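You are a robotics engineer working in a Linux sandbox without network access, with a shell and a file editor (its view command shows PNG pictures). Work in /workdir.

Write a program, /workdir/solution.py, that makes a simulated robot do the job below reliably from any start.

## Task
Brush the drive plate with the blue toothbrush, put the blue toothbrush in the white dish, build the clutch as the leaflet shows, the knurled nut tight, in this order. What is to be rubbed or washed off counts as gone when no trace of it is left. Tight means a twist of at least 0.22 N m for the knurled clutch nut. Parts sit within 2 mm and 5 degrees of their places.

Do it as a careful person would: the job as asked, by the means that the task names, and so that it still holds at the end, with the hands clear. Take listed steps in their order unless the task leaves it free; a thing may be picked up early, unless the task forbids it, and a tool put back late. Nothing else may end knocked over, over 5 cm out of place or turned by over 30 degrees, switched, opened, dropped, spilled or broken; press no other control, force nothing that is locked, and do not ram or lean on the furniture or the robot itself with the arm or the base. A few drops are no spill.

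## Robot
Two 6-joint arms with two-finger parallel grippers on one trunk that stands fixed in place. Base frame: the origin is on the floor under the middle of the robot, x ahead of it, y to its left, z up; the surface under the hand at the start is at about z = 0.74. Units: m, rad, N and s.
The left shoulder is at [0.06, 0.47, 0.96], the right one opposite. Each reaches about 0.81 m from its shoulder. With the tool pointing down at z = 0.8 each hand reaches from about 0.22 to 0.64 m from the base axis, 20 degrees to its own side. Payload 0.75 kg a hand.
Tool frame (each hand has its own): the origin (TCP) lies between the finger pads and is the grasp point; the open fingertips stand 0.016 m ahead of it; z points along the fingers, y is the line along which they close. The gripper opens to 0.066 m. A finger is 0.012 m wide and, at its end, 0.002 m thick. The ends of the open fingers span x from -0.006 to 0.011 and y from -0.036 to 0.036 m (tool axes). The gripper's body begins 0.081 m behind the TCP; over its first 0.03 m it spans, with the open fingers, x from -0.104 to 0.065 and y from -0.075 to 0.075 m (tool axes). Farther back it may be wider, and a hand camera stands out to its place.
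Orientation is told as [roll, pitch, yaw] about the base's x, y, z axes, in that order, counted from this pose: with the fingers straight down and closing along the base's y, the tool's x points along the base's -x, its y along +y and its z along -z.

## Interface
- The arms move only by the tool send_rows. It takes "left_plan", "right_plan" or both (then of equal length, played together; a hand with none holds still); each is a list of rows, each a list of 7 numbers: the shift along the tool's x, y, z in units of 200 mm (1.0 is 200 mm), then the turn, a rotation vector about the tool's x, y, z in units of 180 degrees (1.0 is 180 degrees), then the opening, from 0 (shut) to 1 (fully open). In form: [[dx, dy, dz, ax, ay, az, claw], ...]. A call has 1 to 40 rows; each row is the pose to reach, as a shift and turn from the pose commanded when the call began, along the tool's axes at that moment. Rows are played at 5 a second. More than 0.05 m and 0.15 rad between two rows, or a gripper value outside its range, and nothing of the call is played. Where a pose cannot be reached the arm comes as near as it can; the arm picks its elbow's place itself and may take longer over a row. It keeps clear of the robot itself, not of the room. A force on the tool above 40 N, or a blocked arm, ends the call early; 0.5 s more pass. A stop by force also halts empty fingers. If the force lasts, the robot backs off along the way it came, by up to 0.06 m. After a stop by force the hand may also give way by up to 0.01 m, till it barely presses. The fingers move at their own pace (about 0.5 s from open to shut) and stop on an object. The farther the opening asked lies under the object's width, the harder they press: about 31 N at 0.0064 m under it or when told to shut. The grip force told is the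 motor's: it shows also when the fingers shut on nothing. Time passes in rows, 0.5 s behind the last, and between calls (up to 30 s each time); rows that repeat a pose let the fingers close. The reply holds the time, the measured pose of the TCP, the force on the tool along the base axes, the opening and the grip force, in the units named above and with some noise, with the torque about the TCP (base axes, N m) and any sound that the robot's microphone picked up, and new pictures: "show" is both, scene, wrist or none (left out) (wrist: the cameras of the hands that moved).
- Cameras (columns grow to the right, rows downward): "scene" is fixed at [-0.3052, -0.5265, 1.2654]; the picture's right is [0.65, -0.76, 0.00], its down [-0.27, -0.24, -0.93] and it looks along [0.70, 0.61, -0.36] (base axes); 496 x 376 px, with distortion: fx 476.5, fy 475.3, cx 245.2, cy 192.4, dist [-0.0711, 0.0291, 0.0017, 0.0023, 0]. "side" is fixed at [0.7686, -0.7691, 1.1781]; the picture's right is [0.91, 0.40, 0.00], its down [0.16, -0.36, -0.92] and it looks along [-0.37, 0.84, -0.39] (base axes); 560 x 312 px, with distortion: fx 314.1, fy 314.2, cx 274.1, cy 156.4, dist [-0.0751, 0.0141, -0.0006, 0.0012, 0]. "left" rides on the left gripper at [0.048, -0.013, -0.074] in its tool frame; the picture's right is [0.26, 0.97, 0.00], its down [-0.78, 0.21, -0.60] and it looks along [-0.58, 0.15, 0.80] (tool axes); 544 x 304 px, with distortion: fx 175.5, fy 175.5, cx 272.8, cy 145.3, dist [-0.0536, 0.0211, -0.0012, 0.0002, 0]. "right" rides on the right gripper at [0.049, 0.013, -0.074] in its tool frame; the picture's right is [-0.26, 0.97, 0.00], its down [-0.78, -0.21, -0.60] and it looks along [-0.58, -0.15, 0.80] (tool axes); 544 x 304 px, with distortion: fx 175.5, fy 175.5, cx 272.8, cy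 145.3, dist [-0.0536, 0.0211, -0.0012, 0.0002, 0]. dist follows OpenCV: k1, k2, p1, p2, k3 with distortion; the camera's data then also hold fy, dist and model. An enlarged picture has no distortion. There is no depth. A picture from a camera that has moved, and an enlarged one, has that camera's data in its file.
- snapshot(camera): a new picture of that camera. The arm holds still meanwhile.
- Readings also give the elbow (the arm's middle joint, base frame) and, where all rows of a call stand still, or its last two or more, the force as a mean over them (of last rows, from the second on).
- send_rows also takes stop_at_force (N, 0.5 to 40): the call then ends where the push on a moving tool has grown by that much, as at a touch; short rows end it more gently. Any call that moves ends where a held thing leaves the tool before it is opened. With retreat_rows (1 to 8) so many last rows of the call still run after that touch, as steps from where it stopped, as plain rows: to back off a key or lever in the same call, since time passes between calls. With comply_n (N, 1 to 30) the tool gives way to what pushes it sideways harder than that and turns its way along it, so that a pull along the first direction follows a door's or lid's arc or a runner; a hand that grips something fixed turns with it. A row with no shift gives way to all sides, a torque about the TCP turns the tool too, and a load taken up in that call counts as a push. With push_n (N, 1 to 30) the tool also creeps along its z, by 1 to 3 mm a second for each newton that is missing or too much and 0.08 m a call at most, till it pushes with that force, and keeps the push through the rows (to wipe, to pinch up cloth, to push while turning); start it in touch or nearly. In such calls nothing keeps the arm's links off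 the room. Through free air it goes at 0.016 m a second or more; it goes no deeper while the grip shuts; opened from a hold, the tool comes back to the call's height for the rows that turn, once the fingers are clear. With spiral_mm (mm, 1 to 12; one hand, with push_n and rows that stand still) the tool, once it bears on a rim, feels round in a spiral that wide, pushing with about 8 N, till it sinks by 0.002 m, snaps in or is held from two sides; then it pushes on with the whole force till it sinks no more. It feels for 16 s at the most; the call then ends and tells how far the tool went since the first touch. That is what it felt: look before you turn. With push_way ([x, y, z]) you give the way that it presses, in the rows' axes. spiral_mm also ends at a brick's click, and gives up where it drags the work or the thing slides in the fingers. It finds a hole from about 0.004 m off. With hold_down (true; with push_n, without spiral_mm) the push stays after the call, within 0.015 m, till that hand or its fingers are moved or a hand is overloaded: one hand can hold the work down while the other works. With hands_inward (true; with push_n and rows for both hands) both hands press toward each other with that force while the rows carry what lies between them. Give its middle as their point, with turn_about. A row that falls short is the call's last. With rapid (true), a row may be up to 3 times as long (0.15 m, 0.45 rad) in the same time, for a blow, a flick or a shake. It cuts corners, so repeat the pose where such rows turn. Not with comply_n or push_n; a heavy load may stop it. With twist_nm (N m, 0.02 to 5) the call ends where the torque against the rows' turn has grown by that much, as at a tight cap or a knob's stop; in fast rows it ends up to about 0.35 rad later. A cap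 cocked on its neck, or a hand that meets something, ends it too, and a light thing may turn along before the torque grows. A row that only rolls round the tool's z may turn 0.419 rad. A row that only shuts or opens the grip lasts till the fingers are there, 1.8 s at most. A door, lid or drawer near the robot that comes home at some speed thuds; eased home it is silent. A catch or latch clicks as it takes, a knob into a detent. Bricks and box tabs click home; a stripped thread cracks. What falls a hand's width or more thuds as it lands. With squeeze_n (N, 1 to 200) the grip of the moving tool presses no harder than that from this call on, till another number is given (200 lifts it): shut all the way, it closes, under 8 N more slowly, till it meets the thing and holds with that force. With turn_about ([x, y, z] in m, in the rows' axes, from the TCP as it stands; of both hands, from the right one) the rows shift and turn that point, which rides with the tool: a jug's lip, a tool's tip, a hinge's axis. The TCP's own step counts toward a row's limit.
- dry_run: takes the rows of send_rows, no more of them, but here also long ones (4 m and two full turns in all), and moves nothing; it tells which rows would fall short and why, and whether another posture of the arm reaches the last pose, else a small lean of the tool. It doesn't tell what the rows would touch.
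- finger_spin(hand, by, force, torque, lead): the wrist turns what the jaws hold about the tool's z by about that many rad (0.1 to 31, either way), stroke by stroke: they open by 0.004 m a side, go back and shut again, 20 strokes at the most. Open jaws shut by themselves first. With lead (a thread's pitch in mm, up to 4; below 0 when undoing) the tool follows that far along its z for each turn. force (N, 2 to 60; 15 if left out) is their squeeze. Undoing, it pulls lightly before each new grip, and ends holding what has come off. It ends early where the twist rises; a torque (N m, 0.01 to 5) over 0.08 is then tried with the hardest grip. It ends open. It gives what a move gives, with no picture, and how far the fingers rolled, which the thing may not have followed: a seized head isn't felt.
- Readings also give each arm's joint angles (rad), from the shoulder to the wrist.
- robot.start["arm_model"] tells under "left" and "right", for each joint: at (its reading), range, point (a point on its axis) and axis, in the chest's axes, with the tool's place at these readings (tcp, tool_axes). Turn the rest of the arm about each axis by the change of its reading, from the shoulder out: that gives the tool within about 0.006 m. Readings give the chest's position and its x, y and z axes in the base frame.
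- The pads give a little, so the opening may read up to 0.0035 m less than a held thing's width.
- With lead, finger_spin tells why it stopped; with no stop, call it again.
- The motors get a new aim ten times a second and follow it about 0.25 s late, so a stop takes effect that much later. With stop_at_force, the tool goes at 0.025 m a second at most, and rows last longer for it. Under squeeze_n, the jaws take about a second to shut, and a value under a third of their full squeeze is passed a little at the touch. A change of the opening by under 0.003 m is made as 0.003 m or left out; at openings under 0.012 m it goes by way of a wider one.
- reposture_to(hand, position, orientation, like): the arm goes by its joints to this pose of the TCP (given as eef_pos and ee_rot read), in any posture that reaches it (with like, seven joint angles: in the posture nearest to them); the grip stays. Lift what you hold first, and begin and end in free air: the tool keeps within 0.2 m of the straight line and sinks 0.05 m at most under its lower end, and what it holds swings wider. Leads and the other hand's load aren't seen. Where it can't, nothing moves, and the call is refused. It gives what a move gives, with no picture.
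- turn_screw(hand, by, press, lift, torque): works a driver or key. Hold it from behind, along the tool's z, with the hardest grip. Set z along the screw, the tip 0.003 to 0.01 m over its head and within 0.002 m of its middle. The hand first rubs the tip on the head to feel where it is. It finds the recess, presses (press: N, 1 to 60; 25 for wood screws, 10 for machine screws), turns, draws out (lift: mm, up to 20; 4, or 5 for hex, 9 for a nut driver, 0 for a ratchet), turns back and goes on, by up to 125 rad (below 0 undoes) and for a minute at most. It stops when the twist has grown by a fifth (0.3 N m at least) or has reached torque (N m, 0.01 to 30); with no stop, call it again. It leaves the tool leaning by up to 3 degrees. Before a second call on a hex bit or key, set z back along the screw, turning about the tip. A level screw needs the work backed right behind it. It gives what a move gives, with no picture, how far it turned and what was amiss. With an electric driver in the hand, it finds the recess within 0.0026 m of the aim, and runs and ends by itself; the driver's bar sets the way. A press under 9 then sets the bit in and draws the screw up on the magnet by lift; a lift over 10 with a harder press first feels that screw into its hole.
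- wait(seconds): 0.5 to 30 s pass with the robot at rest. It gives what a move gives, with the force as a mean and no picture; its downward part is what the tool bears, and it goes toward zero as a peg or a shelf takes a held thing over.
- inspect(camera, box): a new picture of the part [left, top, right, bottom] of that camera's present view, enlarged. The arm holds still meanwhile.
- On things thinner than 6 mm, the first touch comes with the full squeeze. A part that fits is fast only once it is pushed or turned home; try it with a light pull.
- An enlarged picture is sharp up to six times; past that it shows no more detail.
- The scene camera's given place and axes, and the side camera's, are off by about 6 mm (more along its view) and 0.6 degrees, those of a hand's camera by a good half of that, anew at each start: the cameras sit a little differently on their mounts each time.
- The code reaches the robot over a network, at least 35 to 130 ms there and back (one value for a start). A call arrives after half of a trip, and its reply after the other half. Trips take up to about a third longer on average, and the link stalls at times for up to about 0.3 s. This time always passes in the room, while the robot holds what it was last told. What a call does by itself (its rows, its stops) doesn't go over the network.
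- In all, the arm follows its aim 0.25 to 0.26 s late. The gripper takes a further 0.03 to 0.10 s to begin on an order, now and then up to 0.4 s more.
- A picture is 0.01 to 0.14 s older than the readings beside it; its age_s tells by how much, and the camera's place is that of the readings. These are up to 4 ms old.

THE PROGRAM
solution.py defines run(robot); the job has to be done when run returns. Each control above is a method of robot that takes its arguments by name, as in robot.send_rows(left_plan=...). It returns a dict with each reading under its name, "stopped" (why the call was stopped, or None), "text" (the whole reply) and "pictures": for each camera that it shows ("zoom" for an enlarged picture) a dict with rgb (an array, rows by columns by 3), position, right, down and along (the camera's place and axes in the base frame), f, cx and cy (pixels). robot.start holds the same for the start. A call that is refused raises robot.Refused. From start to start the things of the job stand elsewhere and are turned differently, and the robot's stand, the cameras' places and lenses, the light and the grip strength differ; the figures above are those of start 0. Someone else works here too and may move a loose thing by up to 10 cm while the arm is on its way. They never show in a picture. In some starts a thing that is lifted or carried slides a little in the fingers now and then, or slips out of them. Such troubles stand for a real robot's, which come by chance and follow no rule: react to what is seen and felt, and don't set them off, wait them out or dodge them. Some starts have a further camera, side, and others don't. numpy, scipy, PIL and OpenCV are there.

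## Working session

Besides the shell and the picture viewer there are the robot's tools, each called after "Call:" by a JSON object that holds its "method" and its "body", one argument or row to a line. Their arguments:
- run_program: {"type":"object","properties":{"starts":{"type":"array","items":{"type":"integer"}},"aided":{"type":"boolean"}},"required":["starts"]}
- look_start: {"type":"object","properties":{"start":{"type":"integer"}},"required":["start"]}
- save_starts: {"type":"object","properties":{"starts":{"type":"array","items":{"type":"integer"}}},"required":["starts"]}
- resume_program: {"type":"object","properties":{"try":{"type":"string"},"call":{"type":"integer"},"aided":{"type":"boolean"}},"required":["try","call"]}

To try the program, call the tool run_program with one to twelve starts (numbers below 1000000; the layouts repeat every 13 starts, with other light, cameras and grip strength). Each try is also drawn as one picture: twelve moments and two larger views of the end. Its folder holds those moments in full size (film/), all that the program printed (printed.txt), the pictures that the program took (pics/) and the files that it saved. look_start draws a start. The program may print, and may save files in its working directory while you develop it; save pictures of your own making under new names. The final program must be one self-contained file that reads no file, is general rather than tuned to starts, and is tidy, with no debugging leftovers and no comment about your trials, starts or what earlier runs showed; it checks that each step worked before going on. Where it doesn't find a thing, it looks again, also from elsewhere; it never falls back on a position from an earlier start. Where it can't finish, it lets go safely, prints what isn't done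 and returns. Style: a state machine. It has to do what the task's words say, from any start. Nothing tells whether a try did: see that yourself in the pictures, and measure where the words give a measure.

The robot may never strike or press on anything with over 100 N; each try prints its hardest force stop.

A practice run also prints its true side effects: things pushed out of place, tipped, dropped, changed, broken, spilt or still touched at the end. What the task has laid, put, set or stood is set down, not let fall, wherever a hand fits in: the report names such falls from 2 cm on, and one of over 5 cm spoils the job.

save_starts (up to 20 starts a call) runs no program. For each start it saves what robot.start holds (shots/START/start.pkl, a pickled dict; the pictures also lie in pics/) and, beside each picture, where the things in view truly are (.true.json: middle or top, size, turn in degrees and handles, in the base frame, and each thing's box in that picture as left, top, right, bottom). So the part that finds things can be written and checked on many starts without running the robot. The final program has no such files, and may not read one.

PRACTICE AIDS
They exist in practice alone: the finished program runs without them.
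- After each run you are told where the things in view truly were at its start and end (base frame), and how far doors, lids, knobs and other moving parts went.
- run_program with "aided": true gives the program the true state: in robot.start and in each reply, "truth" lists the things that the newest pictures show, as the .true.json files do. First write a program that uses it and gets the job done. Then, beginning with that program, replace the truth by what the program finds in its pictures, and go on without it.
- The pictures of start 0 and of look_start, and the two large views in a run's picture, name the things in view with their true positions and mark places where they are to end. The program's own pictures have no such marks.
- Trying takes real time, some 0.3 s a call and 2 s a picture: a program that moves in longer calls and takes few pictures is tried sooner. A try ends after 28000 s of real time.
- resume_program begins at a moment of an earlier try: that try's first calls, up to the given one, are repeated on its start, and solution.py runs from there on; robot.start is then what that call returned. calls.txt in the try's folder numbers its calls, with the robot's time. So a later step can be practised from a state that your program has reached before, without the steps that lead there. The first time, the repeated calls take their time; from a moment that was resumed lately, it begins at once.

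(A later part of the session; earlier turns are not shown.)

```bash
cd /workdir && ls && wc -l src/*
```

```text
a1.py
a2.py
a3.py
a4.py
a5.py
b1.py
b2.py
bak
base0.py
bundle.py
data.py
devshapes.py
exp
fit1.pkl
fit2.pkl
fit3.pkl
fit4.pkl
fit5.pkl
lay.py
lib.py
mk.py
mock.py
mont.py
o1.py
o2.py
o3.py
o4.py
o5.py
o6.py
o7.py
o8.py
o9.py
old
ortho.py
out.txt
p1.py
p2.py
p3.py
pics
pl1.py
pred.pkl
q1.py
runs
s1.py
s2.py
s3.py
s4.py
s5.py
shots
solution.py
src
start0
t1.py
t2.py
t3.py
t4.py
v
    93 src/a_geom.py
    50 src/b_kin.py
   100 src/c_shape.py
   184 src/d_parts.py
   173 src/e_view.py
    67 src/f_hand.py
   208 src/g_arm.py
   111 src/h_map.py
   132 src/i_a_world.py
   153 src/i_b_chart.py
   173 src/j_plan.py
   277 src/k_hand.py
   103 src/l_team.py
   423 src/m_job.py
  2247 total
```

```bash
cd /workdir && cat src/a_geom.py src/b_kin.py src/c_shape.py src/d_parts.py
```

```text
"""Brush the drive plate, put the toothbrush in its dish and build the clutch.

The hands' cameras find the things by fitting their known shapes to the pictures, and the same
fits correct the arms' readings. The right hand brushes and the left hand builds. The class Job,
at the end of this file, is the state machine.
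"""

from itertools import product

import cv2
import numpy as np
from scipy.spatial import cKDTree
from scipy.spatial.transform import Rotation

MM = 1e-3
DEG = np.pi / 180
UP = np.array([0.0, 0.0, 1.0])
FINGERS_DOWN = np.diag([-1.0, 1.0, -1.0])


# ----------------------------------------------------------------------------- poses

def rot(vector):
    return cv2.Rodrigues(np.asarray(vector, float))[0]


def rotvec(matrix):
    return Rotation.from_matrix(matrix[:3, :3]).as_rotvec()


def pose(place=(0, 0, 0), axes=None):
    T = np.eye(4)
    T[:3, 3] = place
    if axes is not None:
        T[:3, :3] = axes
    return T


def flat(x, y, z, yaw=0.0):
    return pose((x, y, z), rot(UP * yaw))


def inv(T):
    return pose(-T[:3, :3].T @ T[:3, 3], T[:3, :3].T)


def move(T, points):
    return np.asarray(points) @ T[:3, :3].T + T[:3, 3]


def shifted(T, shift):
    return pose(T[:3, 3] + shift, T[:3, :3])


def nudge(step):
    """The pose that shifts by step[:3] and turns by step[3:]."""
    return pose(step[:3], rot(step[3:]))


def step_of(T):
    return np.r_[T[:3, 3], rotvec(T)]


def carry(T):
    """The matrix that takes a small step from the frame T to the frame that T is given in."""
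    R = T[:3, :3]
    return np.block([[R, np.cross(T[:3, 3], R.T).T], [np.zeros((3, 3)), R]])


def yaw_of(T):
    return np.arctan2(T[1, 0], T[0, 0])


def tilt_of(T):
    return np.arccos(np.clip(abs(T[2, 2]), 0, 1))


def wrap(angle, period=2 * np.pi):
    return (angle + period / 2) % period - period / 2


def unit(v):
    return v / np.maximum(np.linalg.norm(v, axis=-1, keepdims=True), 1e-12)


def polar(radius, angle, z=0.0):
    radius, angle, z = np.broadcast_arrays(radius, angle, z)
    return np.stack([radius * np.cos(angle), radius * np.sin(angle), z], -1)


def length(v):
    return float(np.linalg.norm(v))


# ----------------------------------------------------------------------------- kinematics

class Chain:
    """The joints of one arm, from the model that the robot gives of itself."""

    JOINTS = [0, 1, 3, 4, 5, 6]

    def __init__(self, model, chest):
        at = np.array(model["at"])[self.JOINTS]
        self.limits = np.array(model["range"])[self.JOINTS]
        self.axes = unit(np.array(model["axis"])[self.JOINTS])
        self.points = np.array(model["point"])[self.JOINTS] + chest
        self.tool = pose(np.array(model["tcp"]) + chest,
                         Rotation.from_matrix(np.array(model["tool_axes"]).T).as_matrix())
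        self.tool, self.points, self.axes = self.forward(-at)
        self.shoulder = self.points[1]
        self.upper = self.points[2] - self.shoulder
        self.fore = length(self.points[4] - self.points[2])
        self.hand = length(self.tool[:3, 3] - self.points[4])

    def forward(self, q):
        """The tool's pose, and a point on and the axis of each joint."""
        T, points, axes = np.eye(4), [], []
        for angle, point, axis in zip(q, self.points, self.axes):
            points.append(move(T, point))
            axes.append(T[:3, :3] @ axis)
            R = rot(axis * angle)
            T = T @ pose(point - R @ point, R)
        return T @ self.tool, np.array(points), np.array(axes)

    def stretch(self, T):
        """The wrist's distance from the shoulder."""
        return length(T[:3, 3] - self.hand * T[:3, 2] - self.shoulder)

    def inverse(self, T):
        """The joint angles for a pose, with the elbow up and the wrist bent down."""
        w = T[:3, 3] - self.hand * T[:3, 2] - self.shoulder
        a, b, d = length(self.upper), self.fore, length(w)
        bend = np.arccos(np.clip((d * d - a * a - b * b) / (2 * a * b), -1, 1))
        lean = np.arctan2(self.upper[0], self.upper[2])
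        aim = np.arctan2(np.hypot(w[0], w[1]), w[2])
        swing = np.arctan2(w[1], w[0])
        pitch = aim - np.arctan2(b * np.sin(bend), a + b * np.cos(bend)) - lean
        forearm = rot(UP * swing) @ rot([0, pitch + bend + lean, 0])
        M = forearm.T @ T[:3, :3] @ self.tool[:3, :3].T
        q = np.array([swing, pitch, bend + lean, np.arctan2(M[1, 2], M[0, 2]),
                      np.arccos(np.clip(M[2, 2], -1, 1)), np.arctan2(M[2, 1], -M[2, 0])])
        return q * np.sign(self.axes[np.arange(6), [2, 1, 1, 2, 1, 2]])


# ----------------------------------------------------------------------------- shapes

class Shape:
    """The edges and the solid bulk of a part. It is built in mm and used in m."""

    def __init__(self, period=0.0):
        self.period = period            # turn after which it looks the same; 0 if round
        self.rows = np.zeros((0, 11))   # point, tangent, side it is seen from, weight, plain side
        self.walls = []                 # radius, bottom, top: outlines that follow the eye
        self.solids = []                # bore, radius, bottom, top
        self.blocks = []                # lowest and highest corner

    def add(self, points, tangents, side=(0, 0, 0), weight=1.0, plain=0):
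        points = np.asarray(points, float) * MM
        columns = [np.broadcast_to(c, points.shape) for c in (points, tangents, side)]
        columns.append(np.tile([weight, plain], (len(points), 1)))
        self.rows = np.r_[self.rows, np.hstack(columns)]

    def ring(self, radius, z, count, side=0, centre=(0, 0, 0), gaps=None, weight=1.0, plain=0):
        """A circle. side: +1 if seen only from outside, -1 if only from across its middle.
        gaps: (number, first angle, width) of the stretches left out.
        plain: +1 if the picture is plain just outside of it, -1 if just inside."""
        angle = (np.arange(count) + 0.5) * 2 * np.pi / count
        if gaps:
            angle = angle[np.abs(wrap(angle - gaps[1], 2 * np.pi / gaps[0])) * radius > gaps[2] / 2]
        self.add(polar(radius, angle, z) + centre, polar(1, angle + np.pi / 2),
                 side * polar(1, angle), weight, plain)

    def line(self, start, end, count, side=(0, 0, 0), turns=(0.0,), weight=1.0, plain=0):
        start, end = np.array(start, float), np.array(end, float)
        points = start + np.outer((np.arange(count) + 0.5) / count, end - start)
        for turn in turns:
            R = rot(UP * turn)
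            self.add(points @ R.T, R @ unit(end - start), R @ np.array(side, float), weight, plain)

    def body(self, bore, radius, bottom, top, wall=0):
        self.solids.append(np.array([bore, radius, bottom, top]) * MM)
        if wall:
            self.walls.append((radius * MM, bottom * MM, top * MM, wall))

    def block(self, low, high):
        self.blocks.append(np.array([low, high]) * MM)

    def distance(self, points):
        """How far each point is from the bulk; below 0 inside."""
        radius, z = np.hypot(points[:, 0], points[:, 1]), points[:, 2]
        beyond = [np.c_[radius - outer, bore - radius if bore else -z, np.maximum(z - top, bottom - z)]
                  for bore, outer, bottom, top in self.solids]
        beyond = np.array(beyond + [np.maximum(low - points, points - high) for low, high in self.blocks])
        return np.min(np.linalg.norm(beyond.clip(0), axis=2) + beyond.max(2).clip(None, 0), 0)

    def hull(self):
        """Points on the rims and edges of the bulk, and on its axis."""
        rims = [np.vstack([polar(radius, spokes(16), z), UP * z])
                for _, radius, *levels in self.solids for z in levels]
        for low, high in self.blocks:
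            ticks = [np.linspace(a, b, 2 + int((b - a) / 0.015)) for a, b in zip(low, high)]
            rims.append(np.stack(np.meshgrid(*ticks), -1).reshape(-1, 3))
        return np.vstack(rims)

    def edges(self, eye):
        """The edges' points, tangents, weights (0 where hidden from the eye) and plain sides."""
        rows = [self.rows]
        for radius, bottom, top, count in self.walls:
            across = np.arccos(min(1.0, radius / max(length(eye[:2]), 1e-6)))
            steep = across < 0.3
            for sign in (-1, 1):
                z = bottom + (top - bottom) * (np.arange(count) + 0.5) / count
                wall = np.zeros((count, 11))
                wall[:, :3] = polar(radius, np.arctan2(eye[1], eye[0]) + sign * across, z)
                wall[:, 5], wall[:, 9] = 1.0, 0.0 if steep else 1.0
                rows.append(wall)
        rows = np.vstack(rows)
        points = rows[:, :3]
        shown = (np.sum((eye - points) * rows[:, 6:9], 1) >= 0) & ~self.hides(points, eye)
        return points, rows[:, 3:6], rows[:, 9] * shown, rows[:, 10]

    def hides(self, points, eye, grown=-0.25 * MM):
        """Whether the bulk stands between each point and the eye."""
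        ray = eye - points
        ray[:, 2] = np.where(np.abs(ray[:, 2]) < 1e-9, 1e-9, ray[:, 2])
        nearest = -np.sum(points[:, :2] * ray[:, :2], 1) / (np.sum(ray[:, :2] ** 2, 1) + 1e-12)
        hidden = np.zeros(len(points), bool)

        def radius_at(t):
            return np.linalg.norm(points[:, :2] + t[:, None] * ray[:, :2], axis=1)

        for bore, radius, bottom, top in self.solids:
            a = (bottom - grown - points[:, 2]) / ray[:, 2]
            b = (top + grown - points[:, 2]) / ray[:, 2]
            enter, leave = np.maximum(np.minimum(a, b), 0), np.minimum(np.maximum(a, b), 1)
            hidden |= ((enter < leave) & (radius_at(np.clip(nearest, enter, leave)) < radius + grown)
                       & (np.maximum(radius_at(enter), radius_at(leave)) > bore - grown))
        return hidden


def spokes(count, first=0.0):
    return first + np.arange(count) * 2 * np.pi / count


# ----------------------------------------------------------------------------- the parts

TABLE = 0.74
REST = 14 * MM                  # height of the wooden rests under the discs
KEY = -np.pi / 2                # where the jig's key points
FACE = 6.15 * MM                # height of the drive plate's face
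HOLES = polar(38.04, spokes(7, -4.0 * DEG)) * MM        # the spring holes, from the keyway on


def jig_shape():
    s, sides, notches = Shape(2 * np.pi), spokes(4), spokes(6, KEY)
    s.line((69.15, -65, 10.2), (69.15, 65, 10.2), 24, (-1, 0, 0), sides)
    s.line((69.15, -65, 0), (69.15, 65, 0), 24, (1, 0, 0), sides)
    for side in sides:
        s.ring(5.25, 14.9, 12, -1, polar(83.35, side + np.pi / 4))
    s.ring(51.3, 45.8, 120, -1)
    s.ring(51.3, 40.2, 120, 1)
    s.ring(29.55, 54.65, 90, -1, gaps=(6, KEY, 9.2))
    s.ring(29.55, 45.8, 90, 1, gaps=(6, KEY, 9.2))
    s.line((25.4, -3, 54.65), (25.4, 3, 54.65), 3, (-1, 0, 0), notches)
    for sign in (1, -1):
        s.line((25.9, 4.1 * sign, 53.65), (28.9, 4.1 * sign, 53.65), 2, (0, sign, 0), notches)
        s.line((29.25, 4.1 * sign, 46.8), (29.25, 4.1 * sign, 52.6), 3, (1, 0, 0), notches)
        s.line((1.6 * sign, -10, 55.6), (1.6 * sign, -10, 66), 4)
    s.ring(7.85, 54.65, 20, 1)
    s.ring(4.95, 102.5, 20)
    s.block((-70, -70, 0), (70, 70, 15))
    s.body(0, 23.2, 10, 40.2)
    s.body(0, 51.3, 40.2, 45.8)
    s.body(0, 29.1, 45.8, 54.65)
    s.body(0, 7.85, 54.65, 88.5, 10)
    s.body(0, 5.85, 88.5, 102.5, 4)
    return s


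def friction_shape():
    s, tabs = Shape(np.pi / 4), spokes(8)
    s.ring(49.45, 3.45, 128)
    s.ring(30.8, 3.45, 96)
    s.line((54.45, -5, 2.6), (54.45, 5, 2.6), 4, (-1, 0, 0), tabs)
    for sign in (1, -1):
        s.line((50.5, 5.95 * sign, 2.6), (54, 5.95 * sign, 2.6), 2, (0, -sign, 0), tabs)
    s.body(30.8, 49.45, 0, 3.45)
    return s


def steel_shape():
    s, teeth = Shape(np.pi / 3), spokes(6)
    s.ring(50, 2.05, 128)
    s.ring(50, 0.5, 128, 1)
    s.ring(30.35, 2.05, 96, gaps=(6, 0, 8.2))
    s.ring(30.35, 0.5, 96, -1, gaps=(6, 0, 8.2))
    s.line((26.65, -2.6, 2.05), (26.65, 2.6, 2.05), 3, turns=teeth)
    for sign in (1, -1):
        s.line((27.1, 3.1 * sign, 2.05), (29.6, 3.1 * sign, 2.05), 2, (0, -sign, 0), teeth)
    s.body(30.35, 50, 0.5, 2.05)
    return s


def plate_shape():
    s, tabs = Shape(2 * np.pi), spokes(8, 16.3 * DEG)
    s.ring(56.85, 6.15, 128, gaps=(8, tabs[0], 17), plain=1)
    s.line((61.2, -5.9, 6.95), (61.2, 5.9, 6.95), 4, (-1, 0, 0), tabs)
    s.line((55.2, -5.9, 6.95), (55.2, 5.9, 6.95), 4, turns=tabs, plain=1)
    for sign in (1, -1):
        s.line((56.2, 6.9 * sign, 6.95), (60.7, 6.9 * sign, 6.95), 3, (0, -sign, 0), tabs)
    for hole in HOLES:
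        s.ring(6.2, 6.15, 20, 0, hole / MM, plain=-1)
    s.ring(2.45, 6.15, 12, 0, polar(49.8, 176.3 * DEG), plain=-1)
    s.ring(9.8, 34.25, 30, gaps=(1, 0, 7), plain=-1)
    s.body(9.8, 14.2, 6.15, 34.25)
    s.body(9.8, 56.85, 3, 6.15)
    s.body(9.8, 19, 6.15, 8)
    return s


def cover_shape():
    s = Shape()
    s.ring(46.55, 3.0, 128, -1)
    s.ring(46.55, 0.85, 128, 1)
    s.ring(20.6, 12.8, 64)
    s.ring(20.6, 3.0, 64, 1)
    s.ring(14.2, 12.8, 48)
    s.body(14.2, 46.55, 0.85, 3.0)
    s.body(14.2, 20.6, 3.0, 12.8, 3)
    return s


def nut_shape():
    s = Shape()
    s.ring(17.5, 14.5, 80, weight=0.5)
    s.ring(17.5, 0.5, 80, 1, weight=0.5)
    s.ring(6.2, 14.5, 40)
    s.body(6.2, 17.5, 0.5, 14.5, 6)
    return s


def spring_shape():
    s = Shape()
    s.ring(5.72, 22.1, 40, -1)
    s.ring(5.72, 0.5, 40, 1)
    s.ring(3.85, 22.1, 30)
    s.body(3.85, 5.76, 0.5, 22.1, 12)
    return s


def brush_shape():
    """The brush as it lies on its rest: the head toward +x, the bristles down."""
    s = Shape(2 * np.pi)
    side = [(-95, 0), (-93.5, 4), (-88, 6.8), (-60, 6.7), (-20, 5.7), (-3, 5.8), (28, 3.1), (39, 3.1),
            (51, 6.2), (84, 5.9), (92.5, 3.6), (95, 0)]
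    for (a, u), (b, v) in zip(side, side[1:]):
        for sign in (1, -1):
            s.line((a, u * sign, 20 - 0.022 * a), (b, v * sign, 20 - 0.022 * b), 2 + int((b - a) / 3))
    s.block((-95, -7, 16), (45, 7, 26))
    s.block((45, -6, 4.5), (89, 6, 20))
    s.block((89, -4, 14), (95, 4, 19))
    return s


def brush_rest_shape():
    s = Shape(np.pi)
    for x in (-42.5, 42.5):
        for sign in (1, -1):
            s.line((x + 4.8 * sign, -20, 16), (x + 4.8 * sign, 20, 16), 10)
            s.line((x - 4, 20 * sign, 16), (x + 4, 20 * sign, 16), 3)
    s.block((-48, -20, 0), (48, 20, 16))
    return s


def disc_rest_shape():
    s, both = Shape(np.pi), spokes(2)
    for y in (24, 32):
        s.line((-50, y, 14), (50, y, 14), 40, turns=both)
    s.line((50, 24, 14), (50, 32, 14), 4, turns=both)
    s.line((10, -22, 4), (10, 22, 4), 18, turns=both)
    s.block((-50, 24, 0), (50, 32, 14))
    s.block((-50, -32, 0), (50, -24, 14))
    s.block((-10, -24, 0), (10, 24, 4))
    return s


def dish_shape():
    s, both = Shape(np.pi), spokes(2)
    s.line((-108, 50, 19), (108, 50, 19), 60, turns=both)
    s.line((120, -38, 19), (120, 38, 19), 24, turns=both)
    s.block((-120, -50, 0), (120, 50, 4))
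    for sign in (1, -1):
        s.block((-120, 47.5 * sign - 2.5, 0), (120, 47.5 * sign + 2.5, 20))
        s.block((117.5 * sign - 2.5, -50, 0), (117.5 * sign + 2.5, 50, 20))
    return s


def leaflet_shape():
    """The board, from the middle of its lower edge."""
    s = Shape(2 * np.pi)
    s.block((0, -215, 0), (15, 215, 300))
    return s


class Kind:
    """A sort of thing: its shape, how many the job has, and the upright cylinder that holds it."""

    def __init__(self, name, shape, count=1):
        self.name, self.shape, self.count, self.points = name, shape, count, shape.hull()
        self.radius = np.linalg.norm(self.points[:, :2], axis=1).max()
        self.height = self.points[:, 2].max()


JIG = Kind("jig", jig_shape())
FRICTION = Kind("friction disc", friction_shape(), 2)
STEEL = Kind("steel disc", steel_shape())
PLATE = Kind("drive plate", plate_shape())
COVER = Kind("spring cover", cover_shape())
NUT = Kind("knurled nut", nut_shape())
SPRING = Kind("spring", spring_shape(), 7)
BRUSH = Kind("toothbrush", brush_shape())
BRUSH_REST = Kind("brush rest", brush_rest_shape())
DISC_REST = Kind("disc rest", disc_rest_shape(), 3)
DISH = Kind("dish", dish_shape())
LEAFLET = Kind("leaflet", leaflet_shape())
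DISCS = (FRICTION, STEEL)
LANDMARKS = (JIG, PLATE, FRICTION, STEEL, COVER)        # large and sharp enough to calibrate on
```

```bash
cd /workdir && cat src/e_view.py src/f_hand.py src/g_arm.py src/h_map.py
```

```text
# ----------------------------------------------------------------------------- pictures

class View:
    """An enlarged (pinhole) picture. Poses of things are given in its camera's frame."""

    def __init__(self, picture):
        self.rgb = picture["rgb"]
        self.f, self.centre = picture["f"], np.array([picture["cx"], picture["cy"]])
        axes = np.column_stack([picture["right"], picture["down"], picture["along"]])
        self.told = pose(picture["position"], Rotation.from_matrix(axes).as_matrix())
        self.size = np.array(self.rgb.shape[1::-1])
        self.smooth = cv2.GaussianBlur(np.sqrt(self.rgb.astype(np.float32) + 4) * 8, (0, 0), 0.7)
        self.free = np.ones(self.rgb.shape[:2], np.uint8)
        self._slopes = {}

    def pixels(self, points):
        return self.centre + self.f * points[..., :2] / np.maximum(points[..., 2:], 1e-4)

    def rays(self, pixels):
        pixels = np.asarray(pixels, float)
        return np.concatenate([(pixels - self.centre) / self.f, np.ones_like(pixels[..., :1])], -1)

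    def open_at(self, pixels, border=3):
        inside = np.all((pixels > border) & (pixels < self.size - 1 - border), -1)
        index = np.clip(np.round(pixels), 0, self.size - 1).astype(int)
        return inside & (self.free[index[..., 1], index[..., 0]] > 0)

    def sample(self, pixels, image=None):
        pixels = pixels.astype(np.float32)
        return cv2.remap(self.smooth if image is None else image, pixels[..., 0], pixels[..., 1],
                         cv2.INTER_LINEAR, borderMode=cv2.BORDER_REPLICATE)

    def outline(self, shape, T, others=()):
        """The visible edge points of a shape: points, pixels, normals, weights, plain sides."""
        points, tangents, weight, plain = shape.edges(inv(T)[:3, 3])
        points, tangents = move(T, points), tangents @ T[:3, :3].T
        pixels = self.pixels(points)
        along = self.pixels(points + 1e-4 * tangents) - pixels
        seen = np.linalg.norm(along, axis=1) * points[:, 2] / (self.f * 1e-4)
        weight = weight * self.open_at(pixels) * np.minimum(1, 1.5 * seen) * (points[:, 2] > 0.02)
        for other, place in others:
            back = inv(place)
            weight = weight * ~other.hides(move(back, points), back[:3, 3], 0.4 * MM)
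        return points, pixels, unit(along)[:, ::-1] * [-1, 1], weight, plain

    def edges_across(self, pixels, normals, plain, reach):
        """Offsets along the normals at which the picture has an edge, and their strengths."""
        offsets = np.arange(-reach - 6.5, reach + 6.6, 0.5)
        tangents = normals[:, ::-1] * [1, -1]
        line = pixels[:, None] + offsets[:, None] * normals[:, None]
        profile = sum(self.sample(line + side * tangents[:, None]) for side in (-2, -1, 0, 1, 2)) / 5
        slope = np.linalg.norm(profile[:, 3:] - profile[:, :-3], axis=2) / 1.5
        before, here, after = slope[:, 10:-12], slope[:, 11:-11], slope[:, 12:-10]
        peak = (here > before) & (here >= after)
        fine = 0.25 * (before - after) / np.minimum(before - 2 * here + after, -1e-6)
        mean = cv2.blur(slope, (7, 1))
        beside = np.where(plain[:, None] > 0, mean[:, 19:-3], mean[:, 3:-19]) * np.abs(plain[:, None])
        return (offsets[12:-13] + 0.25 + np.clip(fine, -0.3, 0.3),
                peak * here ** 2 / (here ** 2 + EDGE_SLOPE ** 2 + (5 * beside) ** 2))

    def slopes(self, blur):
        """For each of eight directions, how strongly an edge runs across it near each pixel."""
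        if blur not in self._slopes:
            image = cv2.GaussianBlur(self.smooth, (0, 0), 0.7)
            gx, gy = (cv2.Sobel(image, cv2.CV_32F, *d) / 8 for d in ((1, 0), (0, 1)))
            total = np.sum(gx * gx + gy * gy, 2)
            maps = []
            for angle in np.arange(8) * np.pi / 8:
                across = np.sum((gx * np.cos(angle) + gy * np.sin(angle)) ** 2, 2)
                strength = (2 * across - total).clip(0) / (total + EDGE_SLOPE ** 2)
                strength = np.where(self.free > 0, strength, 0.15).astype(np.float32)
                maps.append(cv2.GaussianBlur(strength, (0, 0), blur)
                            - 0.6 * cv2.GaussianBlur(strength, (0, 0), 4 * blur + 4))
            self._slopes[blur] = np.array(maps)
        return self._slopes[blur]

    def match(self, shape, T, reach, others=(), blur=1.0):
        """The best score of the shape's outline within reach pixels, and the pose there."""
        _, pixels, normals, weight, _ = self.outline(shape, T, others)
        use = weight > 0
        if use.sum() < 6:
            return -1.0, T
        reach = int(reach)
        maps = np.pad(self.slopes(blur), ((0, 0), (reach, reach), (reach, reach)))
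        bins = np.round(np.arctan2(normals[:, 1], normals[:, 0]) * 8 / np.pi).astype(int) % 8
        score = np.zeros((2 * reach + 1, 2 * reach + 1), np.float32)
        for (u, v), k, w in zip(np.round(pixels[use]).astype(int), bins[use], weight[use]):
            score += w * maps[k, v:v + 2 * reach + 1, u:u + 2 * reach + 1]
        v, u = np.unravel_index(np.argmax(score), score.shape)
        middle = np.average(pixels[use], 0, weight[use])
        old, new = unit(self.rays(middle)), unit(self.rays(middle + [u - reach, v - reach]))
        return float(score[v, u] / weight.sum()), pose(axes=rot(np.cross(old, new))) @ T


EDGE_SLOPE = 3.0


class Fit:
    """A fitted pose, with the share of the outline found and the information it carries."""

    def __init__(self, T, share, count, information):
        self.T, self.share, self.count, self.information = T, share, count, information


def refine(shape, T, sights, spread, reach=6.0, anchor=None):
    """Fit the pose T of a shape to its edges in one or more pictures.

    sights: (view, pose of T's frame in that camera, [(hiding shape, pose in T's frame)]).
    spread: how far the pose may lie from the anchor, along and about the shape's own axes.
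    """
    anchor = T if anchor is None else anchor
    prior = np.diag(1 / np.square(spread)) if np.ndim(spread) == 1 else np.linalg.inv(spread)
    widths = [w for w in (reach / 2, reach / 3) if w > 1.6] + [1.6, 1.0, 0.7]
    share = count = 0.0
    information = np.zeros((6, 6))
    for width in widths:
        found = []
        for view, frame, others in sights:
            placed = frame @ T
            points, pixels, normals, weight, plain = view.outline(
                shape, placed, [(s, frame @ P) for s, P in others])
            use = weight > 0
            if not use.any():
                continue
            points, normals = points[use], normals[use]
            push = np.c_[normals, -np.sum(normals * points[:, :2], 1) / points[:, 2]]
            push = (push * view.f / points[:, 2:]) @ placed[:3, :3]
            jacobian = np.c_[push, np.cross(move(inv(placed), points), push)]
            found.append((jacobian, weight[use],
                          *view.edges_across(pixels[use], normals, plain[use], np.ceil(2.5 * width))))
        if not found:
            return Fit(T, 0.0, 0.0, information)
        jacobian, weight, offsets, strength = (np.concatenate(part) for part in zip(*found))
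        step, away = np.zeros(6), step_of(inv(anchor) @ T)
        for _ in range(6):
            miss = offsets - (jacobian @ step)[:, None]
            belief = strength * np.exp(-0.5 * (miss / width) ** 2)
            total = belief.sum(1)
            trust = weight * total / (total + 0.15) / (2 * width) ** 2
            target = np.sum(belief * offsets, 1) / (total + 1e-9)
            information = jacobian.T @ (jacobian * trust[:, None])
            step = np.linalg.solve(information + prior, jacobian.T @ (trust * target) - prior @ away)
        T = T @ nudge(step)
        near = np.max(strength * (np.abs(miss) < 1.0), 1) > 0.3
        count = float(weight @ near)
        share = count / weight.sum()
    return Fit(T, share, count, information)



def locate(view, shape, T, spread, others=()):
    """Seek a shape round the pose T, as far as the covariance `spread` allows, and fit it."""
    doubt = np.sqrt(np.diag(spread))
    reach = min(110, 3 + 3 * doubt[:2].max() * view.f / T[2, 3])
    span = min(3 * doubt[5], shape.period / 2)
    scales = (0.94, 0.97, 1, 1.03, 1.06) if doubt[2] > 3 * MM else (1,)

    def turns(step):
        return np.linspace(-span, span, 1 + 2 * int(np.ceil(span / step - 0.5))) if span > step / 2 else [0.0]

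    def best(poses, reach):
        return max((view.match(shape, P, reach, others, 1.2) for P in poses), key=lambda found: found[0])

    score, found = best((pose(T[:3, 3] * scale, T[:3, :3]) @ flat(0, 0, 0, turn)
                         for scale in scales for turn in turns(max(span / 4, 4 * DEG))), reach)
    if span > 10 * DEG:
        middle = found @ flat(0, 0, 0, -yaw_of(inv(T) @ found))
        score, found = best((middle @ flat(0, 0, 0, turn) for turn in turns(2.5 * DEG)), 5)
    anchor = T @ flat(0, 0, 0, yaw_of(inv(T) @ found) if span > 10 * DEG else 0)
    fit = refine(shape, found, [(view, np.eye(4), others)], spread, 6, anchor)
    fit.score = score
    return fit

# ----------------------------------------------------------------------------- the hand

OPENING = 66 * MM
TIP = np.array([3.2, 0.0, 16.0]) * MM       # middle of the fingertips' ends, in the tool frame


def finger_corners(width, side):
    """Corners of a finger's front part: four at the tip, then four farther back."""
    corners = np.array([[-1.8, -0.1, 16], [8.2, -0.1, 16], [8.2, 1.57, 16], [-1.8, 1.57, 16],
                        [-14.8, 3.5, -21.5], [15.7, 3.5, -21.5], [15.7, 18.7, -21.5],
                        [-14.8, 18.7, -21.5]]) * MM
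    return (corners + [0, width / 2, 0]) * [1, side, 1]


def finger_points(width):
    """Points all over both fingers, those of the tips first."""
    corners = np.array([finger_corners(width, side) for side in (1, -1)]).reshape(2, 2, 4, 3)
    corners = np.concatenate([corners, (corners + np.roll(corners, 1, 2)) / 2], 2)
    tip, back = corners[:, 0].reshape(-1, 3), corners[:, 1].reshape(-1, 3)
    return np.vstack([tip + t * (back - tip) for t in (0, 0.15, 0.3, 0.45, 0.6, 0.75, 0.9, 1.05, 1.2, 1.4, 1.7)])


def body_points():
    """Points on the front of the gripper's body and of its camera."""
    front = [(x, y, -81) for x in np.linspace(-104, 65, 10) for y in np.linspace(-75, 75, 9)]
    back = [(x, y, -111) for x in (-104, 65) for y in np.linspace(-75, 75, 9)]
    camera = [(x, y, z) for x, z in ((35, -78), (62, -60)) for y in np.linspace(-35, 35, 5)]
    return np.array(front + back + camera) * MM


BODY = body_points()


def leaning(heading, tilt):
    """The tool's axes when the fingers point down and, by the tilt, toward the heading."""
    return rot(UP * heading) @ rot([0, -tilt, 0]) @ FINGERS_DOWN


def finger_shape(width, mount):
    """The outline of both fingers as their camera sees it."""
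    shape = Shape(2 * np.pi)
    for side in (1, -1):
        corners = finger_corners(width, side)
        seen = move(inv(mount), corners)
        hull = cv2.convexHull((seen[:, :2] / seen[:, 2:]).astype(np.float32), returnPoints=False)
        for a, b in zip(hull.ravel(), np.roll(hull.ravel(), -1)):
            if min(a, b) < 4:
                shape.line(corners[a] / MM, corners[b] / MM, 8 if max(a, b) < 4 else 24, plain=0)
    return shape


def mask(view, points):
    """Strike the hull of some points out of a picture."""
    hull = cv2.convexHull(np.round(view.pixels(points[points[:, 2] > 4 * MM])).astype(np.int32))
    cv2.fillConvexPoly(view.free, hull, 0)


def mask_fingers(view, width, mount, margin=1.0 * MM):
    """Strike the fingers out of a picture from their camera."""
    for side in (1, -1):
        corners = finger_corners(width, side)
        back = corners[4:] + 0.9 * (corners[4:] - corners[:4]) + [0, side * 8 * MM, 0]
        mask(view, move(inv(mount), np.r_[corners, back]))
    size = 2 * int(margin * view.f / 0.1 + 1.5) + 1
    view.free = cv2.erode(view.free, cv2.getStructuringElement(cv2.MORPH_ELLIPSE, (size, size)))


# ----------------------------------------------------------------------------- the arms

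class Arm:
    """One arm: its readings, the errors found in them, and its moves.

    Poses are true ones. `errors` holds the joints' offsets (6), the base's shift and
    tilt (5) and the camera's place on its mount (6).
    """

    ERROR_SPREAD = np.r_[np.array([1.2, 1, 1, 4, 1.5, 4]) * DEG, np.array([3, 3, 4]) * MM,
                         np.full(2, 0.3 * DEG), np.full(3, 3 * MM), np.full(3, 0.4 * DEG)]
    PLAY = np.array([0.09, 0.72, 0.36, 0.08, 0.15, 0.1]) * DEG    # lag of each joint by friction
    SAG = np.array([0, -0.5, 0.05, 0, -0.18, 0]) * DEG            # and by the arm's weight
    RUN_UP = np.array([0.2, 0.3, 0.4, 0.5, 0.5, 0.5]) * DEG
    STRETCH = 0.594

    def __init__(self, robot, name):
        self.robot, self.name = robot, name
        start = robot.start
        self.chain = Chain(start["arm_model"][name], np.array(start["chest position"]).round(2))
        self.lens = start["pictures"][name]
        self.read(start)
        self.told_mount = inv(self.told) @ View(self.lens).told
        self.errors = np.zeros(len(self.ERROR_SPREAD))
        self.claw = min(1.0, self.width / OPENING + 0.01)
        self.lag = np.c_[self.SAG, self.PLAY]           # per joint: steady part, part by direction
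        self.lag_doubt = np.array([np.diag([0.5 * DEG, 0.25 * p]) ** 2 for p in self.PLAY])
        self.side = np.zeros(6)                         # which way each joint last went
        self.aim, self.goal = self.told, self.q

    def read(self, reply):
        axes = Rotation.from_euler("xyz", reply[self.name + "_ee_rot"]).as_matrix() @ FINGERS_DOWN
        self.told = pose(reply[self.name + "_eef_pos"], axes)
        self.q = self.chain.inverse(self.told)
        self.width = reply[self.name + "_width"]
        self.force = np.array(reply[self.name + "_wrist_force"])
        self.torque = np.array(reply[self.name + "_torque"])
        self.reply = reply

    def says(self, words):
        return words in self.reply["text"]

    # -- the calibrated model

    @property
    def base(self):
        foot = self.chain.shoulder
        return pose(foot) @ nudge(np.r_[self.errors[6:11], 0]) @ pose(-foot)

    @property
    def mount(self):
        return self.told_mount @ nudge(self.errors[11:])

    def tool_at(self, q):
        return self.base @ self.chain.forward(q + self.errors[:6])[0]

    @property
    def tool(self):
        return self.tool_at(self.q)

    def joints_for(self, T):
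        return self.chain.inverse(inv(self.base) @ T) - self.errors[:6]

    def camera_at(self, q):
        """The camera's pose, and its twist about the origin per joint angle and per error."""
        T, points, axes = self.chain.forward(q + self.errors[:6])
        camera = self.base @ T @ self.mount
        by_joint = np.c_[np.cross(points, axes), axes].T
        by_base = carry(pose(self.chain.shoulder))[:, :5]
        return camera, by_joint, np.c_[by_joint, by_base, carry(camera)]

    def strain(self, T):
        """How awkward a pose is for the arm; infinite if it is out of reach."""
        told = inv(self.base) @ T
        stretch = self.chain.stretch(told)
        if not 0.17 < stretch < self.STRETCH:
            return np.inf
        q = self.chain.inverse(told) - self.errors[:6]
        low, high = self.chain.limits.T
        if np.any((q < low + 0.1) | (q > high - 0.1)) or q[4] < 0.3 or abs(q[3]) > 1.7:
            return np.inf
        return (max(0, (stretch - 0.56) / 0.034) ** 2 + max(0, (0.8 - q[4]) / 0.4) ** 2
                + 0.5 * q[3] ** 2 + 0.1 * q[5] ** 2)

    # -- moves

    def send(self, route, learn=None, **options):
        """Play joint angles as rows, each led by the lag that its joints will have."""
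        aims, last, pace = [], self.aim, 3 if options.get("rapid") else 1
        for q in route:
            self.side = np.clip(self.side + (q - self.goal) / (0.06 * DEG), -1, 1)
            self.goal = q
            aim = self.chain.forward(q + self.lag[:, 0] + self.lag[:, 1] * self.side)[0]
            step = step_of(inv(last) @ aim)
            count = 1 + int(max(length(step[:3]) / 0.048, length(step[3:]) / 0.145) / pace)
            aims += [last @ nudge(step * (k + 1) / count) for k in range(count)]
            last = aim
        rows = []
        for aim in aims:
            step = step_of(inv(self.aim) @ aim)
            rows.append([*(step[:3] / 0.2).tolist(), *(step[3:] / np.pi).tolist(), self.claw])
            if len(rows) == 40 or length(step[3:]) > 2.5 or aim is aims[-1]:
                self.read(self.robot.send_rows(**{self.name + "_plan": rows}, **options))
                self.aim, rows = aim, []
                if self.reply["stopped"] or self.says("commanded pose is now") or self.says("out of reach"):
                    self.resume()
                    return False
        if learn is not None:
            self.learn(learn)
        return True

    def resume(self):
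        """Take up from the readings after the robot has moved the arm by itself."""
        self.side, self.goal, self.aim = np.zeros(6), self.q, self.told
        self.lag_doubt[:, 0, 0] += (0.3 * self.PLAY) ** 2

    def learn(self, travel):
        """Correct the joints' lags by how far they came to rest from their goal."""
        for j, miss in enumerate(self.goal - self.q):
            doubt, h = self.lag_doubt[j], np.array([1.0, self.side[j]])
            doubt[0, 0] += (0.1 * DEG) ** 2 * (0.5 + 10 * travel)
            gain = doubt @ h / (h @ doubt @ h + (0.13 * DEG) ** 2)
            self.lag[j] += gain * np.clip(miss, -2 * DEG, 2 * DEG)
            doubt -= np.outer(gain, h @ doubt)
        self.lag[:, 1] = np.clip(self.lag[:, 1], 0.3 * self.PLAY, 2 * self.PLAY)

    def line(self, T, step, start=None):
        """Joint angles along a straight line of the tool."""
        start = self.tool_at(self.goal) if start is None else start
        shift, turn = T[:3, 3] - start[:3, 3], rotvec(T @ inv(start))
        count = int(np.ceil(max(length(shift) / step, length(turn) / 0.13, 1)))
        return [self.joints_for(pose(start[:3, 3] + shift * t, rot(turn * t) @ start[:3, :3]))
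                for t in np.arange(1, count + 1) / count]

    def sweep(self, q):
        """Joint angles along a straight line of the joints."""
        change = q - self.goal
        count = int(np.ceil(max(np.abs(change) @ [0.65, 0.65, 0.4, 0.2, 0.2, 0] / 0.035,
                                length(change) / 0.12, 1)))
        return list(self.goal + np.outer(np.arange(1, count + 1) / count, change))

    def slide(self, T, step, **options):
        route = self.line(T, step)
        return self.send(route + route[-1:], **options)

    def stroke(self, T, height, free=False):
        """Come down on a pose from above. The joints stick, so each takes a run-up and arrives
        from a known side. A stroke that touches nothing teaches how far they lag."""
        top = shifted(T, UP * height)
        down, first = self.line(T, 4 * MM, top), self.joints_for(top)
        start = first - np.where(down[-1] >= first, 1, -1) * self.RUN_UP
        route = self.line(top, 8 * MM)[:-1] + [start, start, first] + down + down[-1:]
        return self.send(route, learn=0.1 if free else None)

    def miss(self, T, point=TIP):
        """By what a point of the hand is off from where it would be at this pose."""
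        return move(self.tool, point) - move(T, point)

    def poise(self, T, point=TIP, within=0.7 * MM):
        """Repeat strokes in free air until they end close to the pose."""
        for _ in range(4):
            if not self.stroke(T, 9 * MM, free=True):
                return False
            if length(self.miss(T, point)) < within:
                break
        return True

    def ease(self):
        """Take the strain off the shoulder, which would else creep on or keep pressing."""
        self.side[1] = 0.0
        self.goal = np.r_[self.goal[0], self.q[1], self.goal[2:]]

    def raised(self, T, lift):
        """The pose that much higher, drawn in as far as the arm's reach demands."""
        inward = unit(np.r_[(self.chain.shoulder - T[:3, 3])[:2], 0])
        for pull in np.arange(0, 0.2, 0.003):
            high = shifted(T, UP * lift + inward * pull)
            if self.chain.stretch(inv(self.base) @ high) < self.STRETCH + 3 * MM:
                break
        return high

    def grip(self, width, rows=4, **options):
        self.claw = float(np.clip(width / OPENING, 0, 1))
        return self.send([self.goal] * rows, **options)

    def bearing(self, point):
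        """The direction from the shoulder to a point."""
        return np.arctan2(*(point - self.chain.shoulder)[1::-1])

    # -- pictures

    def look(self, points=None, margin=0.1, zoom=6.0):
        """A picture from the hand's camera, enlarged round points given in the camera's frame."""
        size = np.array(self.lens["rgb"].shape[1::-1], float)
        low, span = np.zeros(2), size
        if points is not None:
            xy = points[:, :2] / np.maximum(points[:, 2:], 0.02)
            square = np.minimum(np.sum(xy ** 2, 1, keepdims=True), 3)
            xy *= 1 + self.lens["dist"][0] * square + self.lens["dist"][1] * square ** 2
            pixels = np.clip(xy * self.lens["f"] + [self.lens["cx"], self.lens["cy"]], 0, size)
            span = size * np.clip(np.max(np.ptp(pixels, axis=0) / size) * (1 + margin), 1 / zoom, 1)
            low = np.clip((pixels.min(0) + pixels.max(0) - span) / 2, 0, size - span)
        box = [int(v) for v in np.round(np.r_[low, low + span])]
        view = View(self.robot.inspect(camera=self.name, box=box)["pictures"]["zoom"])
        view.q = self.chain.inverse(view.told @ inv(self.told_mount))
        return view



# ----------------------------------------------------------------------------- self-calibration

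class Spot:
    """Where a part lies flat and at rest: x, y and yaw are found, z is known."""

    def __init__(self, T, z):
        self.place, self.z = np.array([T[0, 3], T[1, 3], yaw_of(T)]), z

    @property
    def T(self):
        return flat(self.place[0], self.place[1], self.z, self.place[2])


class Calibration:
    """Finds an arm's errors and the parts' places together, from all that its camera has seen."""

    JOINT_NOISE = np.array([0.03, 0.03, 0.04, 0.1, 0.1, 0.1]) * DEG

    def __init__(self, arm):
        self.arm, self.spots, self.sightings = arm, [], []
        self.count = len(arm.errors)
        self.weight, self.mean = np.diag(arm.ERROR_SPREAD ** -2), np.zeros(self.count)
        self.solve()

    def columns(self, spot):
        return self.count + 3 * self.spots.index(spot) + np.arange(3)

    def add_mount(self, fit):
        """Take in a fit of the fingers, which gives the tool's pose in the camera."""
        back = carry(inv(fit.T))
        information = loosened(back.T @ fit.information @ back, scatter(0.1 * MM, 0.1 * DEG))
        weight = self.weight[11:, 11:]
        measured = step_of(inv(self.arm.told_mount) @ inv(fit.T))
        self.mean[11:] = np.linalg.solve(weight + information, weight @ self.mean[11:] + information @ measured)
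        weight += information
        self.solve()

    def noise(self, by_joint, camera, T):
        """The scatter of a part's pose, in its own frame, that no calibration takes away."""
        by_joint = carry(inv(T)) @ by_joint * self.JOINT_NOISE
        depth = np.r_[(inv(T) @ camera)[:3, 3] * 0.003, 0, 0, 0]
        return by_joint @ by_joint.T + np.outer(depth, depth) + scatter(0.15 * MM, 0.1 * DEG)

    def doubt(self, view, T, spot=None):
        """The covariance, in its own frame, of a part's pose as foretold for a picture."""
        camera, by_joint, by_error = self.arm.camera_at(view.q)
        jacobian, columns = -carry(inv(T)) @ by_error, np.arange(self.count)
        if spot in self.spots:
            jacobian, columns = np.c_[jacobian, self.by_place(T)], np.r_[columns, self.columns(spot)]
        return (jacobian @ self.covariance[np.ix_(columns, columns)] @ jacobian.T
                + self.noise(by_joint, camera, T))

    @staticmethod
    def by_place(T):
        jacobian = np.zeros((6, 3))
        jacobian[:3, :2], jacobian[5, 2] = T[:2, :3].T, 1.0
        return jacobian

    def add(self, view, spot, fit):
        if spot not in self.spots:
            self.spots.append(spot)
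        camera, by_joint, _ = self.arm.camera_at(view.q)
        self.sightings.append((view.q, spot, fit.T, loosened(fit.information, self.noise(by_joint, camera, spot.T))))
        self.solve()

    def swing(self, angle):
        """Turn all about the arm's first joint, which an arm cannot tell from its own pictures."""
        foot = self.arm.chain.shoulder
        turn = pose(foot, rot(UP * angle)) @ pose(-foot)
        for errors in (self.arm.errors, self.mean):
            errors[0] += angle * np.sign(self.arm.chain.axes[0, 2])
        for spot in self.spots:
            spot.place = Spot(turn @ spot.T, spot.z).place
        self.solve()
        return turn

    def solve(self):
        arm, own = self.arm, np.arange(self.count)
        size = self.count + 3 * len(self.spots)
        for _ in range(5):
            normal, pull = np.eye(size) * 25.0, np.zeros(size)
            normal[np.ix_(own, own)] += self.weight
            pull[own] += self.weight @ (self.mean - arm.errors)
            for q, spot, seen, information in self.sightings:
                camera, _, by_error = arm.camera_at(q)
                T = spot.T
                miss = step_of(inv(camera @ seen) @ T)
                jacobian = np.c_[-carry(inv(T)) @ by_error, self.by_place(T)]
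                weighted = jacobian.T @ information / np.sqrt(1 + miss @ information @ miss / 16)
                columns = np.r_[own, self.columns(spot)]
                normal[np.ix_(columns, columns)] += weighted @ jacobian
                pull[columns] -= weighted @ miss
            self.covariance = np.linalg.inv(normal)
            step = self.covariance @ pull
            arm.errors += step[own]
            for spot in self.spots:
                spot.place += step[self.columns(spot)]
            if np.abs(step).max() < 3e-4:
                break


def scatter(shift, turn):
    """The covariance of a pose that is in doubt by this much along and about its axes."""
    return np.diag(np.r_[np.broadcast_to(shift, 3), np.broadcast_to(turn, 3)] ** 2)


def loosened(information, noise):
    """The information that is left when noise with this covariance is added."""
    return information @ np.linalg.inv(np.eye(6) + noise @ information)
```

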